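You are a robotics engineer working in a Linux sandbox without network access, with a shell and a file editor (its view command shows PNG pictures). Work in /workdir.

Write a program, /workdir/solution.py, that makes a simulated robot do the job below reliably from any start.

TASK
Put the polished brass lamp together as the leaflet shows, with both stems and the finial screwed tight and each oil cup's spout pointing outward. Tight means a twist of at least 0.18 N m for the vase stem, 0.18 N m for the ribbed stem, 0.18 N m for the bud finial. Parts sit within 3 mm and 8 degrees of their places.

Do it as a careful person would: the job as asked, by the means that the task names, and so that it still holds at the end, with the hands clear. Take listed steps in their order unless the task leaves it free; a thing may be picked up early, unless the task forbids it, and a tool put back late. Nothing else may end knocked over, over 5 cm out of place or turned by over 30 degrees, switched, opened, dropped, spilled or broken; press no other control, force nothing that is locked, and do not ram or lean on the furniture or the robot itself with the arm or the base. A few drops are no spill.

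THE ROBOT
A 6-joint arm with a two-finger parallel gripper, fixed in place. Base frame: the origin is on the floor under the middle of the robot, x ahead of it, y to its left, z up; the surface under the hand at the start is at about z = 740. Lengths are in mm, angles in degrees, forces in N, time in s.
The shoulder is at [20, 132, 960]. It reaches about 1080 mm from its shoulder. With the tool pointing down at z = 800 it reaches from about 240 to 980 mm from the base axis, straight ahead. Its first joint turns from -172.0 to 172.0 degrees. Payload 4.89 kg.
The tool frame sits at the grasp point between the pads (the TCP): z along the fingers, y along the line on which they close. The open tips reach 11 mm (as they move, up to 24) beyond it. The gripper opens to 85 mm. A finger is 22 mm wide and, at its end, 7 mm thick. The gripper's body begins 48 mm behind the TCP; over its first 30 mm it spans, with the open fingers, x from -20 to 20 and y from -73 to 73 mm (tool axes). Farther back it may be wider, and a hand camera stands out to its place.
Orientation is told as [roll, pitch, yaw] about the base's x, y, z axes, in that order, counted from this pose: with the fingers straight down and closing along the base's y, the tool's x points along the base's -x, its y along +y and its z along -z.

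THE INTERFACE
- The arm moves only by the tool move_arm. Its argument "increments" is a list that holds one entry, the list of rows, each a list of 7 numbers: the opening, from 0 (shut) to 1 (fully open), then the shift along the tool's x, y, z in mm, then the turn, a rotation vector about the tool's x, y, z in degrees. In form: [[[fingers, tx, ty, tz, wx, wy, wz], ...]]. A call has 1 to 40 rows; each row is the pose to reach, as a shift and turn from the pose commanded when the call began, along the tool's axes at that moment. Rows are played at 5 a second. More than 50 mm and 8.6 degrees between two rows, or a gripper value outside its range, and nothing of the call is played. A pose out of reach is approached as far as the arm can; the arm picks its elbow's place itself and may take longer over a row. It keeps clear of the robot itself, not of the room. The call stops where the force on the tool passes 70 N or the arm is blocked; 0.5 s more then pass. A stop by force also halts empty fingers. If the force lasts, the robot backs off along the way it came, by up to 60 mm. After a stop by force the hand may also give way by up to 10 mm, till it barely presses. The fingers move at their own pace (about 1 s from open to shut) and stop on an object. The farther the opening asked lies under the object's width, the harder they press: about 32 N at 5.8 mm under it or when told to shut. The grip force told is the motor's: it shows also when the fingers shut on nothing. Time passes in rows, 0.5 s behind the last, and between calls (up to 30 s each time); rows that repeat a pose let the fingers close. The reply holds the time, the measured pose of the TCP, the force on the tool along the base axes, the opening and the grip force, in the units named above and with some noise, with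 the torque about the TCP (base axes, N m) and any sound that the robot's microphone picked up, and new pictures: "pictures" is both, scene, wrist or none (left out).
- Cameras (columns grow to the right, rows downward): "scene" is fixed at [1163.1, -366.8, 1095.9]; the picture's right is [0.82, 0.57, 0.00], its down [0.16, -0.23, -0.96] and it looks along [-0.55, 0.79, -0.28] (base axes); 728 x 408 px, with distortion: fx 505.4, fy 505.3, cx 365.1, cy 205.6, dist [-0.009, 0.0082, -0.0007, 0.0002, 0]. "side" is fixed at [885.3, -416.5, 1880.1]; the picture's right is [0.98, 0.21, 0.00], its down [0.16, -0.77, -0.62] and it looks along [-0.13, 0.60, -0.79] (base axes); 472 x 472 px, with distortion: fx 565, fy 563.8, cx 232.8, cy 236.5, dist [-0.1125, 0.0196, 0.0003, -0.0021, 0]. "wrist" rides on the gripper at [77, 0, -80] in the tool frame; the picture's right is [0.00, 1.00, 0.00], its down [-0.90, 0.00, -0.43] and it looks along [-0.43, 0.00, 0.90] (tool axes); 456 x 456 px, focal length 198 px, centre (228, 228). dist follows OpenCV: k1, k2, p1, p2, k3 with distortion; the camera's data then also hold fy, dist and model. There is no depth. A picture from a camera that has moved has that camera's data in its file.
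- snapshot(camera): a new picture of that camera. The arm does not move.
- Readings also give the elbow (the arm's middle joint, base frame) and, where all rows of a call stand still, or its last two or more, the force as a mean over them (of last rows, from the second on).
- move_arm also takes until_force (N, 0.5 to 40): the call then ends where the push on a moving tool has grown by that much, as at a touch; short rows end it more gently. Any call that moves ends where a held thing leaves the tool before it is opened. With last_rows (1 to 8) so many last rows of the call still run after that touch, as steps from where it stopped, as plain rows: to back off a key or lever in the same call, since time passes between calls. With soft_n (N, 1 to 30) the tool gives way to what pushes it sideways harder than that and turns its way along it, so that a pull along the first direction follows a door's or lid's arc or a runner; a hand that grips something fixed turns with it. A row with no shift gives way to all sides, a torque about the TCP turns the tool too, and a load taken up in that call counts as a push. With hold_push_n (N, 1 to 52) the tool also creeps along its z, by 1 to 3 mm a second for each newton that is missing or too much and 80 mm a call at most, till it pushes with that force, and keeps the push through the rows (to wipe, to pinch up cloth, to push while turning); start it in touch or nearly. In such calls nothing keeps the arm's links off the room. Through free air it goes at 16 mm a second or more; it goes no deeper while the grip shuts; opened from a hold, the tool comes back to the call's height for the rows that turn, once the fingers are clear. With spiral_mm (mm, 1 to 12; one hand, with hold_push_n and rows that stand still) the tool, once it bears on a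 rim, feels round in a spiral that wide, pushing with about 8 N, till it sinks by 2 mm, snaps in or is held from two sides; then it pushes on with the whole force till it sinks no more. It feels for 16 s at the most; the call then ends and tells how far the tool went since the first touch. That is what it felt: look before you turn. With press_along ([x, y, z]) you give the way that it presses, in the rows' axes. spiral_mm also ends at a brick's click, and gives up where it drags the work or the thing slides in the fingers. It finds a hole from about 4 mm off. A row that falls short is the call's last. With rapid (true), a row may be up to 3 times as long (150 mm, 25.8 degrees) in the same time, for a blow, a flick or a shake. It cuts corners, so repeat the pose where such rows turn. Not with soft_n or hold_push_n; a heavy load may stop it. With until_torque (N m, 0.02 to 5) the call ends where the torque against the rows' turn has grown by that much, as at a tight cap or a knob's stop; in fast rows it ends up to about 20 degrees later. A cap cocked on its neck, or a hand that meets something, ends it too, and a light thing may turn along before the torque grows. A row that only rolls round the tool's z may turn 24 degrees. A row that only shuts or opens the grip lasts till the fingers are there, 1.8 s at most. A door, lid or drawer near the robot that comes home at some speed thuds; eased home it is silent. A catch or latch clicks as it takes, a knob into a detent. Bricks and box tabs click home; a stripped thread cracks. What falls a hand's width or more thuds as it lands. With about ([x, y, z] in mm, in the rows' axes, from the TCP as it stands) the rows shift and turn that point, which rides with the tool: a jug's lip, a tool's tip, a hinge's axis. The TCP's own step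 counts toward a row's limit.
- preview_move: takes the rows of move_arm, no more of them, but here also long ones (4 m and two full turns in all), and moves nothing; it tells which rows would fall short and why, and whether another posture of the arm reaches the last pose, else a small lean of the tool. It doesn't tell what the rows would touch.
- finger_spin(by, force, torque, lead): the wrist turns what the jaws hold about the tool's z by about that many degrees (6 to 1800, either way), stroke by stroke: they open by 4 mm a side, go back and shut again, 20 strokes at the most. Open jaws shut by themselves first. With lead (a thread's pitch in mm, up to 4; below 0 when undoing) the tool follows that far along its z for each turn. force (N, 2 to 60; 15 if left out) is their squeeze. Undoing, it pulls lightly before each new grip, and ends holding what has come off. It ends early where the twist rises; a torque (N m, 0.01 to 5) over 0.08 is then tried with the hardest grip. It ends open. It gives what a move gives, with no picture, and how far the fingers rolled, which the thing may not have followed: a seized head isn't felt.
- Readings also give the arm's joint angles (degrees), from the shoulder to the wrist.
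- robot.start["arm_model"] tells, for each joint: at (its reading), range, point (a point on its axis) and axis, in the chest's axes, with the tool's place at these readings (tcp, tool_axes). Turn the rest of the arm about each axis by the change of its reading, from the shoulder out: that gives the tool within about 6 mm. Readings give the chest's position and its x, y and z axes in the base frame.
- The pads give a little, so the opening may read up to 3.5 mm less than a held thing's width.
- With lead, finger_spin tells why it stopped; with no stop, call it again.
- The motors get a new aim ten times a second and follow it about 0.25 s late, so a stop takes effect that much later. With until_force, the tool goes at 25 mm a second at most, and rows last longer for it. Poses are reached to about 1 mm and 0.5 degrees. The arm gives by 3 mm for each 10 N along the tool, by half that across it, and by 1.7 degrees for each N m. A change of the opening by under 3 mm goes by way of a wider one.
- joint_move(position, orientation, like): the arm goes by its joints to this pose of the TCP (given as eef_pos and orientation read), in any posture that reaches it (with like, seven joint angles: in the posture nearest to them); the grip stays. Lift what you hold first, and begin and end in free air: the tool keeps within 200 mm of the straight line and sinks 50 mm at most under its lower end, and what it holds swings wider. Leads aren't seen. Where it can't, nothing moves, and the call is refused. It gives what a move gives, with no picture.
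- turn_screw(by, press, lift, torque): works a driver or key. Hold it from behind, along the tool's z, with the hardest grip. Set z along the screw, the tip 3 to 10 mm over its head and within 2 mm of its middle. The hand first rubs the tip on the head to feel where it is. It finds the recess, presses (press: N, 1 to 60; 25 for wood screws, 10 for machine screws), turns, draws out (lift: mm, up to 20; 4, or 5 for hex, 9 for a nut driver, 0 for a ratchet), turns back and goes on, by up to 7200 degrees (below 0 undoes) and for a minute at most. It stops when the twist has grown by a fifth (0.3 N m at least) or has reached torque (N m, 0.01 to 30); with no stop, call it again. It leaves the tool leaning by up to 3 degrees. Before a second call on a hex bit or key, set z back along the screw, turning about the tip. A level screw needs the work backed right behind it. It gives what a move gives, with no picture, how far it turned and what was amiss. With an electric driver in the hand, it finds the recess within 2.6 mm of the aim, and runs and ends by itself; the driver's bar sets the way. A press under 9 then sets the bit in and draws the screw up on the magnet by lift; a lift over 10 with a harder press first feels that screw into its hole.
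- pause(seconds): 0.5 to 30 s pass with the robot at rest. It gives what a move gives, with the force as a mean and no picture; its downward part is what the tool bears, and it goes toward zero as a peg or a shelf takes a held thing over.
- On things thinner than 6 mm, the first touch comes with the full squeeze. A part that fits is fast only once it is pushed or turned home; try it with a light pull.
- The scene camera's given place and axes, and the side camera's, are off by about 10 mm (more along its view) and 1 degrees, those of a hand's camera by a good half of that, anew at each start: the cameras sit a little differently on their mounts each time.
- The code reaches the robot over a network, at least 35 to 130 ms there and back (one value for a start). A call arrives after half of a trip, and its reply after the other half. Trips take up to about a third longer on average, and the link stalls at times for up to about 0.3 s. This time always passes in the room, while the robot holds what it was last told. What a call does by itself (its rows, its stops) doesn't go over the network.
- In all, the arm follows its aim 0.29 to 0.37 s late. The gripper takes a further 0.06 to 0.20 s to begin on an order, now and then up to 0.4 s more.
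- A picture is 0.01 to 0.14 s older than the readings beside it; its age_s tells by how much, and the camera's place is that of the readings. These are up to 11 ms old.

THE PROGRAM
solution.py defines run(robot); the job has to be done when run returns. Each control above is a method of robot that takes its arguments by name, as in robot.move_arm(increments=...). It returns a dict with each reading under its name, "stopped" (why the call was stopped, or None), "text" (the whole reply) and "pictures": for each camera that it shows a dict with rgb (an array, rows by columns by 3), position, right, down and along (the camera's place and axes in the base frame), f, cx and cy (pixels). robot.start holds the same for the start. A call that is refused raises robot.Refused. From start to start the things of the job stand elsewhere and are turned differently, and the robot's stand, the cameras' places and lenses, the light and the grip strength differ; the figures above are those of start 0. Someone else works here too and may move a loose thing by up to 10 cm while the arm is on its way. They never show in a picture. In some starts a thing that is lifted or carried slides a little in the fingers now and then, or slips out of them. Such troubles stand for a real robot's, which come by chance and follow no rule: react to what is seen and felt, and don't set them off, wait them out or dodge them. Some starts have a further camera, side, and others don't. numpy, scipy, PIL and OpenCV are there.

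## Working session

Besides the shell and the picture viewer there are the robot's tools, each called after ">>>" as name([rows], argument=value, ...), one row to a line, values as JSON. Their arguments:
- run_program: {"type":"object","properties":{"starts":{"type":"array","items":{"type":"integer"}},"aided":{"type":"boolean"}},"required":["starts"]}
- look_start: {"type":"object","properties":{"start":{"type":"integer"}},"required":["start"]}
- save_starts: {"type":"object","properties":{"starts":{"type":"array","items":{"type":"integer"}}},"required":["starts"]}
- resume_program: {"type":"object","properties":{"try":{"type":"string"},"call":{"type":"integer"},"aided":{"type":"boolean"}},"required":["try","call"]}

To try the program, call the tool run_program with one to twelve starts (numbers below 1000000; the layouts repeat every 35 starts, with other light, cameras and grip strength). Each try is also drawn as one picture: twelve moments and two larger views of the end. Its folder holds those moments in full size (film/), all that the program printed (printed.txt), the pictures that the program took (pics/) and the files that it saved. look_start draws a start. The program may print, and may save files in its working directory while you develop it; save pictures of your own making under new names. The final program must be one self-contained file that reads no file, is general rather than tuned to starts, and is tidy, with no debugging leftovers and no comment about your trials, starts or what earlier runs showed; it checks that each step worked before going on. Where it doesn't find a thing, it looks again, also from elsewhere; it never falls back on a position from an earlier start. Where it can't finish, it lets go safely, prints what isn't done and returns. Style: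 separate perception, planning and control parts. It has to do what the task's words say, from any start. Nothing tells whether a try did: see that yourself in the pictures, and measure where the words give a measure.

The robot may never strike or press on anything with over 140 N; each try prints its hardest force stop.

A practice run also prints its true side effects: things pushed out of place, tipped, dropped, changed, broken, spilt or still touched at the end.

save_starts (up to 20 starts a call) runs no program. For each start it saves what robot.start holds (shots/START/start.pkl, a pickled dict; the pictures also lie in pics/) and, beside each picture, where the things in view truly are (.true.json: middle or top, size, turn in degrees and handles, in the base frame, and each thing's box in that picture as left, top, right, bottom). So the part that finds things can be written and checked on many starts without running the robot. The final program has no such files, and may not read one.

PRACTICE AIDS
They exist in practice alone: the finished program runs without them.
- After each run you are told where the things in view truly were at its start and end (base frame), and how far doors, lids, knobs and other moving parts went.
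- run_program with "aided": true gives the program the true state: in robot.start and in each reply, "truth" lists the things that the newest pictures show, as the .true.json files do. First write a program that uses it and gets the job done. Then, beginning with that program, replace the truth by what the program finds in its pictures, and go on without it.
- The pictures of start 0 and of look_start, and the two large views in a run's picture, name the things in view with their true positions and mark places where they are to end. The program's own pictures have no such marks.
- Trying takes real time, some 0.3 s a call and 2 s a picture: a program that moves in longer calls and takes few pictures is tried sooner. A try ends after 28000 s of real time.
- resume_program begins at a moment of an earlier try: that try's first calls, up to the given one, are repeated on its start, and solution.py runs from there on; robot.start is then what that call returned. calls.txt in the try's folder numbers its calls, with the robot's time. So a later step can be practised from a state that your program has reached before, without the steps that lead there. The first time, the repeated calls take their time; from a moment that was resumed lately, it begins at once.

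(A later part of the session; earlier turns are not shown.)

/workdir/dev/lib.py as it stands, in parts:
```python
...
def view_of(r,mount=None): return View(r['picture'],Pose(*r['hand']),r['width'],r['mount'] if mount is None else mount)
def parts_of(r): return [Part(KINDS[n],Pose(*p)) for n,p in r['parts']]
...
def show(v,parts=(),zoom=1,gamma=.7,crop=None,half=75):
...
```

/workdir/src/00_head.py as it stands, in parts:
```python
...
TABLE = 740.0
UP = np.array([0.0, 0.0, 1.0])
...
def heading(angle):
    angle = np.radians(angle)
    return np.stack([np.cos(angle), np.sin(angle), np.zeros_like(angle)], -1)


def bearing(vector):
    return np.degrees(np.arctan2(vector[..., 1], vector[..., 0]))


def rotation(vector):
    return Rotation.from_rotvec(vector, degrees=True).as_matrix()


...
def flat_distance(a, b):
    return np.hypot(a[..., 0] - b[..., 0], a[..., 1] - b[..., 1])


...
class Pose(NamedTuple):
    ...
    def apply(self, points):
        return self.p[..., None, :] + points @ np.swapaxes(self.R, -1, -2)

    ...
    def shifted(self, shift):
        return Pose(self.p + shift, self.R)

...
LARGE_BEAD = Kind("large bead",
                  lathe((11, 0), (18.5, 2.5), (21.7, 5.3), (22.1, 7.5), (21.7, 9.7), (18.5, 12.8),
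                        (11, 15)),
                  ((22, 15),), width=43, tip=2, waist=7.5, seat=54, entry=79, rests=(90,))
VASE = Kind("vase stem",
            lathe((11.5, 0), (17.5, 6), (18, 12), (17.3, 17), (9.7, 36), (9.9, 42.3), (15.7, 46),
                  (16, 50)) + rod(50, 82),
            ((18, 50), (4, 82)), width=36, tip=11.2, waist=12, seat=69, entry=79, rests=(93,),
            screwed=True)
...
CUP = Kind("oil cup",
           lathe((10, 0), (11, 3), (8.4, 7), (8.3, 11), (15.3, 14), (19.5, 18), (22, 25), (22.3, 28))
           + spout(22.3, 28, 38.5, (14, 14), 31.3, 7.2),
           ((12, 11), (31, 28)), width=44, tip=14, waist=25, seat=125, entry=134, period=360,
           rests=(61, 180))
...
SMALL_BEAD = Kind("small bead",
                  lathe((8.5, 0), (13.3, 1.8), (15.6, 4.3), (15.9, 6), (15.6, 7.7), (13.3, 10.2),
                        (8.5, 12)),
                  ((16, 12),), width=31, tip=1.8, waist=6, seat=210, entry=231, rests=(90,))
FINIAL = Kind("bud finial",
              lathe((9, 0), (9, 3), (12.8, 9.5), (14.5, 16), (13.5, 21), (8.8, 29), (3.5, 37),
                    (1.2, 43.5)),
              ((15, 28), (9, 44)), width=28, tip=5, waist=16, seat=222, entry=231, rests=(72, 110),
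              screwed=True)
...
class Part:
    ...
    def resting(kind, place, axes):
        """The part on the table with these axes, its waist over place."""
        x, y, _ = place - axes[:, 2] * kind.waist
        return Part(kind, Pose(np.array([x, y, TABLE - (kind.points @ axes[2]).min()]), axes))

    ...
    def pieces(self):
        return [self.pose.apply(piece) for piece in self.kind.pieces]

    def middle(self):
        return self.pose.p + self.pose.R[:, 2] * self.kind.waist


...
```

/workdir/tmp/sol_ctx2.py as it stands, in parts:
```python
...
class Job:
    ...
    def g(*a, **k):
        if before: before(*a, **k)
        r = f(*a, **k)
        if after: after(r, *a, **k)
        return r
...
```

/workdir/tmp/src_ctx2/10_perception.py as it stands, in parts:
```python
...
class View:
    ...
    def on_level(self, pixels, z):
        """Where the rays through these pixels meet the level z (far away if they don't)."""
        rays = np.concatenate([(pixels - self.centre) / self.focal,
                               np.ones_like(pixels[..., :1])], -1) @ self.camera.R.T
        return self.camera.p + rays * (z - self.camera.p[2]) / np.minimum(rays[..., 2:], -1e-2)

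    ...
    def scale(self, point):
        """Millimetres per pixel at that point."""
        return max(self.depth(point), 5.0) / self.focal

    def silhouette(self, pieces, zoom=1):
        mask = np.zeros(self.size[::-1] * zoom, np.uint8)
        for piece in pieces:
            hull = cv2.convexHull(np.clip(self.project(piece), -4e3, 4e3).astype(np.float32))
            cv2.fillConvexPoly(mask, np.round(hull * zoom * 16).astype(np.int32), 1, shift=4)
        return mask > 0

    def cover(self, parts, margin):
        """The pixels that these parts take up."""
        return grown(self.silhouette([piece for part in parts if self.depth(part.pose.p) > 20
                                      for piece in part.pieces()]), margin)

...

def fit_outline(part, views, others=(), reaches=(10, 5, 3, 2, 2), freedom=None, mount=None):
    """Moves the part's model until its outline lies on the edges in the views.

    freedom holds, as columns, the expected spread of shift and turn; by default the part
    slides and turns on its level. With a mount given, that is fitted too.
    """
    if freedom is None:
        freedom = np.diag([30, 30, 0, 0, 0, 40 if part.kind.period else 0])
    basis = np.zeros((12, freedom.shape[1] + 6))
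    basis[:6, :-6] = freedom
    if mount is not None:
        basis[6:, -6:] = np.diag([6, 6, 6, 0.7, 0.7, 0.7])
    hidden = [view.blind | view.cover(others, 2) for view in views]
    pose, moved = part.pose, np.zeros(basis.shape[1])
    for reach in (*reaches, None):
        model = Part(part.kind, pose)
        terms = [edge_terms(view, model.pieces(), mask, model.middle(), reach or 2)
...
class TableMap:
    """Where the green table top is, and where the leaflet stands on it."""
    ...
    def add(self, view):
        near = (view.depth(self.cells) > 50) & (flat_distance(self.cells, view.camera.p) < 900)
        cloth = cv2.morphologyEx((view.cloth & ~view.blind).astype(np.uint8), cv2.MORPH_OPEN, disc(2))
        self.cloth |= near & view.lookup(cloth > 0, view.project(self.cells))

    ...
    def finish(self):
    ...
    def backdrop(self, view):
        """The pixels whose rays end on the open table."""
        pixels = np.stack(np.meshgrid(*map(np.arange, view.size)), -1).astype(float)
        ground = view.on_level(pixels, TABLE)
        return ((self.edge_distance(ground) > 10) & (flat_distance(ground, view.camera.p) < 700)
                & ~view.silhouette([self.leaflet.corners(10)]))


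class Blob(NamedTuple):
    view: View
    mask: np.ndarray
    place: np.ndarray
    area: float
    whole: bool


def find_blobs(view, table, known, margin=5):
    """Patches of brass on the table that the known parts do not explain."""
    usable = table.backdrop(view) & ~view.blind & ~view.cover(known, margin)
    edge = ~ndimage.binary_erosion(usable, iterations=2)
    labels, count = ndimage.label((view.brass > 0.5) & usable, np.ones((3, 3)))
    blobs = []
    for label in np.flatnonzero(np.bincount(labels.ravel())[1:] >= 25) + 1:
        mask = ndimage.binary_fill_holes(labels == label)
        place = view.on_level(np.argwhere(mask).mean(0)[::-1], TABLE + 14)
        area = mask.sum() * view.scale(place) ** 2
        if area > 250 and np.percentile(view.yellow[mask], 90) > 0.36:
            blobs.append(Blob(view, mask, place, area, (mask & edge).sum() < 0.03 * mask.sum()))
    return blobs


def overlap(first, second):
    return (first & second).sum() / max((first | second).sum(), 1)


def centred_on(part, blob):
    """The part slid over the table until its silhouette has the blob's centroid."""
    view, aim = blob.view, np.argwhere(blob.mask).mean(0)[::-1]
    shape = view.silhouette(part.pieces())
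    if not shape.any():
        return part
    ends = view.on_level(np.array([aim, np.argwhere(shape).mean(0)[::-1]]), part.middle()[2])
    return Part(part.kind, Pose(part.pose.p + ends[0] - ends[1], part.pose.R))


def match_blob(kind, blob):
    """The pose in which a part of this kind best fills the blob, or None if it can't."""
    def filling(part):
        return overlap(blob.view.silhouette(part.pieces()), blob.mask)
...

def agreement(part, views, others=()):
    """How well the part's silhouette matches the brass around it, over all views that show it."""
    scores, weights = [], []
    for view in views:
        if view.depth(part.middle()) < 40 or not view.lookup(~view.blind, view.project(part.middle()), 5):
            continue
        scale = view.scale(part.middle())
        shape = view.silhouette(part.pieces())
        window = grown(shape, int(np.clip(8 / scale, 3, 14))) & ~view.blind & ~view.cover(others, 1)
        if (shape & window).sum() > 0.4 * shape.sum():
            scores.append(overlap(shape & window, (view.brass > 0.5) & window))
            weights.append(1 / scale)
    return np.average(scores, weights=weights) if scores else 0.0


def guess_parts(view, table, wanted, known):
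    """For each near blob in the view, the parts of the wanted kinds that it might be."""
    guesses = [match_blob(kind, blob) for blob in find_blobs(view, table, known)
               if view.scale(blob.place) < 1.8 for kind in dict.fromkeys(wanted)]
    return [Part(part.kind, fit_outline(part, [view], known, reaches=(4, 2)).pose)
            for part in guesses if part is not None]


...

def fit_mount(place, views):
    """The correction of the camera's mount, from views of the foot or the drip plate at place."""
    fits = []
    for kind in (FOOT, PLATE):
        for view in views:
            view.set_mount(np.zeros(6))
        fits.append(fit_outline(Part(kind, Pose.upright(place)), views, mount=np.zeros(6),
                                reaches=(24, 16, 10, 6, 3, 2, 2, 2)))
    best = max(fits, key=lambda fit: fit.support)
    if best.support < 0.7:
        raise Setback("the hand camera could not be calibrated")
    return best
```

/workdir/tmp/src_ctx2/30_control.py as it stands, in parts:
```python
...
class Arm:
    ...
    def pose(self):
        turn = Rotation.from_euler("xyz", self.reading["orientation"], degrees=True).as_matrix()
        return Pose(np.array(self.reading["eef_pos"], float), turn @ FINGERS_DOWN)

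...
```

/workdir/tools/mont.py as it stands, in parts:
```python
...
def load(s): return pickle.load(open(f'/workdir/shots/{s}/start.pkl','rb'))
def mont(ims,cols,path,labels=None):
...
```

```bash
cd /workdir && python - <<'EOF'
p='src/10_perception.py'; s=open(p).read()
a=s.index('def fit_outline('); b=s.index('    basis = np.zeros((12')
s=s[:a]+'''def freedom_of(part):
    """As columns, the expected spread of the shifts and turns that are open to the part."""
    if not part.tipped:
        return np.diag([30, 30, 0, 0, 0, 40 if part.kind.period else 0])
    axis = part.pose.R[:, 2]
    turns = np.array([40 * UP, (40 if part.kind.period else 0) * axis, 6 * heading(bearing(axis) + 90)])
    return np.block([[np.diag([30, 30, 1.5]), np.zeros((3, 3))], [np.zeros((3, 3)), turns.T]])


def fit_outline(part, views, others=(), reaches=(10, 5, 3, 2, 2), mount=None):
    """Moves the part's model until its outline lies on the edges in the views.

    With a mount given, that is fitted too.
    """
    freedom = freedom_of(part)
'''+s[b:]
a=s.index('class Blob('); b=s.index('def agreement(')
s=s[:a]+'''class Blob(NamedTuple):
    view: View
    mask: np.ndarray
    usable: np.ndarray  # the pixels in which a new part could show
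    place: np.ndarray
    whole: bool


def centroid(mask):
    moments = cv2.moments(mask.view(np.uint8), True)
    return np.array([moments["m10"], moments["m01"]]) / max(moments["m00"], 1)


def halves(mask):
    """The mask cut in two across its longest extent, in case it shows two parts that touch."""
    pixels = np.argwhere(mask)
    offsets = pixels - pixels.mean(0)
    first = np.zeros_like(mask)
    first[tuple(pixels[offsets @ np.linalg.eigh(offsets.T @ offsets)[1][:, 1] > 0].T)] = True
    return first, mask & ~first


def find_blobs(view, table, known, margin=5, split=False):
    """Patches of brass on the table that the known parts do not explain."""
    usable = table.backdrop(view) & ~view.blind & ~view.cover(known, margin)
    edge = ~ndimage.binary_erosion(usable, iterations=2)
    labels, _ = ndimage.label((view.brass > 0.5) & usable, np.ones((3, 3)))
    blobs = []
    for label in np.flatnonzero(np.bincount(labels.ravel())[1:] >= 25) + 1:
        patch = ndimage.binary_fill_holes(labels == label)
        for mask in (patch, *(halves(patch) if split else ())):
            place = view.on_level(centroid(mask), TABLE + 14)
            if mask.sum() * view.scale(place) ** 2 > 200 and np.percentile(view.yellow[mask], 90) > 0.36:
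                blobs.append(Blob(view, mask, usable & (mask | ~patch), place,
                                  (mask & edge).sum() < 0.03 * mask.sum()))
    return blobs


def overlap(first, second):
    return np.count_nonzero(first & second) / max(np.count_nonzero(first | second), 1)


def centred_on(part, blob):
    """The part slid over the table until what shows of it has the blob's centroid."""
    for _ in range(1 if blob.whole else 3):
        shape = blob.view.silhouette(part.pieces()) & (blob.whole | blob.usable)
        if shape.any():
            ends = blob.view.on_level(np.array([centroid(blob.mask), centroid(shape)]), part.middle()[2])
            part = Part(part.kind, part.pose.shifted(ends[0] - ends[1]))
    return part


def attitudes(kind, tilt):
    """A spread of the axes that a part can have when it rests with this tilt."""
    directions = np.arange(0.0, 360.0, 20.0) if tilt % 180 else [0.0]
    rolls = np.linspace(0, kind.period, 6 if tilt % 180 else 12, endpoint=False) if kind.period else [0.0]
    return [rotation(UP * direction) @ rotation([0, tilt, 0]) @ rotation(UP * roll)
            for direction in directions for roll in rolls]


def match_blob(kind, blob, tilt=0):
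    """The pose in which a part of this kind and tilt best fills the blob, or None if it can't."""
    def shape(part):
        return blob.view.silhouette(part.pieces()) & blob.usable

    choices = attitudes(kind, tilt)
    part = centred_on(Part.resting(kind, blob.place, choices[0]), blob)
    if not 0.5 < shape(part).sum() / blob.mask.sum() < 2.0:
        return None
    parts = [centred_on(Part.resting(kind, part.middle(), axes), blob) for axes in choices]
    fillings = [overlap(shape(part), blob.mask) for part in parts]
    return parts[np.argmax(fillings)] if max(fillings) > (0.6 if tilt else 0.45) else None


'''+s[b:]
a=s.index('def guess_parts('); b=s.index('def fit_mount(')
s=s[:a]+'''def guess_parts(view, table, wanted, known, fallen=True, split=False):
    """For each near blob in the view, the parts of the wanted kinds that it might be."""
    guesses = [match_blob(kind, blob, tilt) for blob in find_blobs(view, table, known, split=split)
               if view.scale(blob.place) < 1.8 for kind in dict.fromkeys(wanted)
               for tilt in (0, *(kind.rests if fallen else ()))]
    return [Part(part.kind, fit_outline(part, [view], known, reaches=(4, 2, 2)).pose)
            for part in guesses if part is not None]


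def choose_parts(guesses, views, wanted, known):
    """The guesses that agree best with the views, no more of a kind than are wanted."""
    parts, wanted = [], list(wanted)
    scores = [agreement(part, views, known) - 0.03 * part.tipped for part in guesses]
    for k in np.argsort(scores)[::-1]:
        part = guesses[k]
        apart = all(flat_distance(part.middle(), other.middle()) > 0.6 * (part.kind.radius + other.kind.radius)
                    for other in parts)
        if scores[k] > 0.6 and apart and part.kind in wanted:
            wanted.remove(part.kind)
            parts.append(part)
    return parts


'''+s[b:]
open(p,'w').write(s)
EOF
cat > tmp/t4.py <<'EOF'
exec(open('/workdir/dev/lib.py').read())
import time
ims=[]
def table_of(R):
    T=TableMap()
    for r in R:
        if 'sweep' in r['stage'] and r['t']<120: T.add(view_of(r,R[-1]['mount']))
    T.finish(); return T
for d,idx in (('015_start1',(38,40,51,52)),('015_start4',(78,79,105,106))):
    R=pickle.load(open(f'runs/{d}/views.pkl','rb')); T=table_of(R)
    for i in idx:
        r=R[i]; v=view_of(r); t=[t for t in r['truth'] if t['name']=='oil cup' and t['tilt']>20][0]; c=np.array(t['centre'],float)
        known=[p for p in parts_of(r) if flat_distance(p.pose.p,c)>35]
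        t0=time.time(); G=guess_parts(v,T,[CUP,SMALL_BEAD,FINIAL,LARGE_BEAD,VASE],known)
        print(d,i,round(time.time()-t0,1),[(g.kind.name[:4],round(float(g.pose.tilt)),round(agreement(g,[v],known),2)) for g in G])
        p=choose_parts(G,[v],[CUP,SMALL_BEAD,FINIAL,LARGE_BEAD,VASE],known)[0]; f=fit_outline(p,[v],known); p.pose=f.pose
        print('    ',p.kind.name,p.pose.apply(np.array([[4.5,0,14.]]))[0],c,p.pose.tilt,bearing(p.pose.R[:,2]),p.pose.R[2,0],f.support)
        ims.append(show(v,[p],zoom=3,crop=c,half=55))
mont(ims,4,'tmp/a.png')
EOF
python tmp/t4.py
```

```text
015_start1 38 0.9 [('oil ', 0, np.float64(0.89)), ('oil ', 58, np.float64(0.94)), ('oil ', 178, np.float64(0.9)), ('larg', 0, np.float64(0.82)), ('vase', 0, np.float64(0.69)), ('vase', 84, np.float64(0.69))]
     oil cup [687.37 611.98 756.3 ] [687. 611. 757.] 57.63059648394234 -152.85209853547795 0.19987254920721242 0.9264705882352942
015_start1 40 1.0 [('oil ', 0, np.float64(0.68)), ('oil ', 59, np.float64(0.95)), ('oil ', 173, np.float64(0.84)), ('smal', 0, np.float64(0.58)), ('bud ', 69, np.float64(0.6)), ('larg', 0, np.float64(0.79)), ('vase', 0, np.float64(0.79))]
     oil cup [687.43 611.81 758.6 ] [687. 611. 757.] 59.098217194749495 -151.35897317217095 0.210559218871789 0.8744186046511628
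015_start1 51 0.8 [('oil ', 0, np.float64(0.93)), ('oil ', 59, np.float64(0.94)), ('oil ', 175, np.float64(0.89)), ('larg', 0, np.float64(0.81)), ('vase', 0, np.float64(0.67)), ('vase', 91, np.float64(0.62))]
     oil cup [678.18 606.63 754.  ] [687. 611. 757.] 8.537736462515939e-07 0.0 0.0 0.7746478873239436
015_start1 52 0.8 [('oil ', 0, np.float64(0.67)), ('oil ', 59, np.float64(0.93)), ('oil ', 178, np.float64(0.84)), ('smal', 0, np.float64(0.6)), ('larg', 0, np.float64(0.78)), ('vase', 0, np.float64(0.76))]
     oil cup [687.66 611.89 757.45] [687. 611. 757.] 58.54806449947764 -152.18224441270613 0.184291744439188 0.8054298642533937
015_start4 78 0.8 [('oil ', 0, np.float64(0.64)), ('oil ', 59, np.float64(0.89)), ('oil ', 180, np.float64(0.79)), ('smal', 0, np.float64(0.62)), ('bud ', 0, np.float64(0.6)), ('bud ', 68, np.float64(0.7)), ('bud ', 110, np.float64(0.69)), ('larg', 0, np.float64(0.75)), ('larg', 95, np.float64(0.68)), ('vase', 0, np.float64(0.61))]
     oil cup [920.36 239.44 754.17] [920. 239. 755.] 58.97388218957129 -44.78138802018886 -0.41437352321676674 0.8925619834710744
015_start4 79 0.7 [('oil ', 0, np.float64(0.65)), ('oil ', 59, np.float64(0.94)), ('oil ', 170, np.float64(0.86)), ('smal', 0, np.float64(0.6)), ('bud ', 76, np.float64(0.68)), ('larg', 0, np.float64(0.8)), ('vase', 0, np.float64(0.8))]
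     oil cup [919.58 239.79 753.14] [920. 239. 755.] 58.932535632486385 -45.09213577296077 -0.35930648950068256 0.7932692307692307
015_start4 105 0.7 [('oil ', 0, np.float64(0.63)), ('oil ', 60, np.float64(0.9)), ('oil ', 179, np.float64(0.79)), ('smal', 0, np.float64(0.61)), ('bud ', 0, np.float64(0.6)), ('bud ', 74, np.float64(0.69)), ('bud ', 114, np.float64(0.68)), ('larg', 0, np.float64(0.75)), ('larg', 94, np.float64(0.68)), ('vase', 0, np.float64(0.62))]
     oil cup [920.13 239.15 755.01] [920. 239. 755.] 59.74291899103173 -45.39064342710988 -0.3664972231540181 0.9153846153846154
015_start4 106 0.8 [('oil ', 0, np.float64(0.65)), ('oil ', 61, np.float64(0.93)), ('oil ', 172, np.float64(0.84)), ('smal', 0, np.float64(0.59)), ('bud ', 0, np.float64(0.55)), ('bud ', 72, np.float64(0.65)), ('bud ', 111, np.float64(0.62)), ('larg', 0, np.float64(0.78)), ('vase', 0, np.float64(0.78))]
     oil cup [919.88 239.13 755.88] [920. 239. 755.] 60.568290976978254 -45.04876981065929 -0.3502808326161474 0.9009433962264151
```

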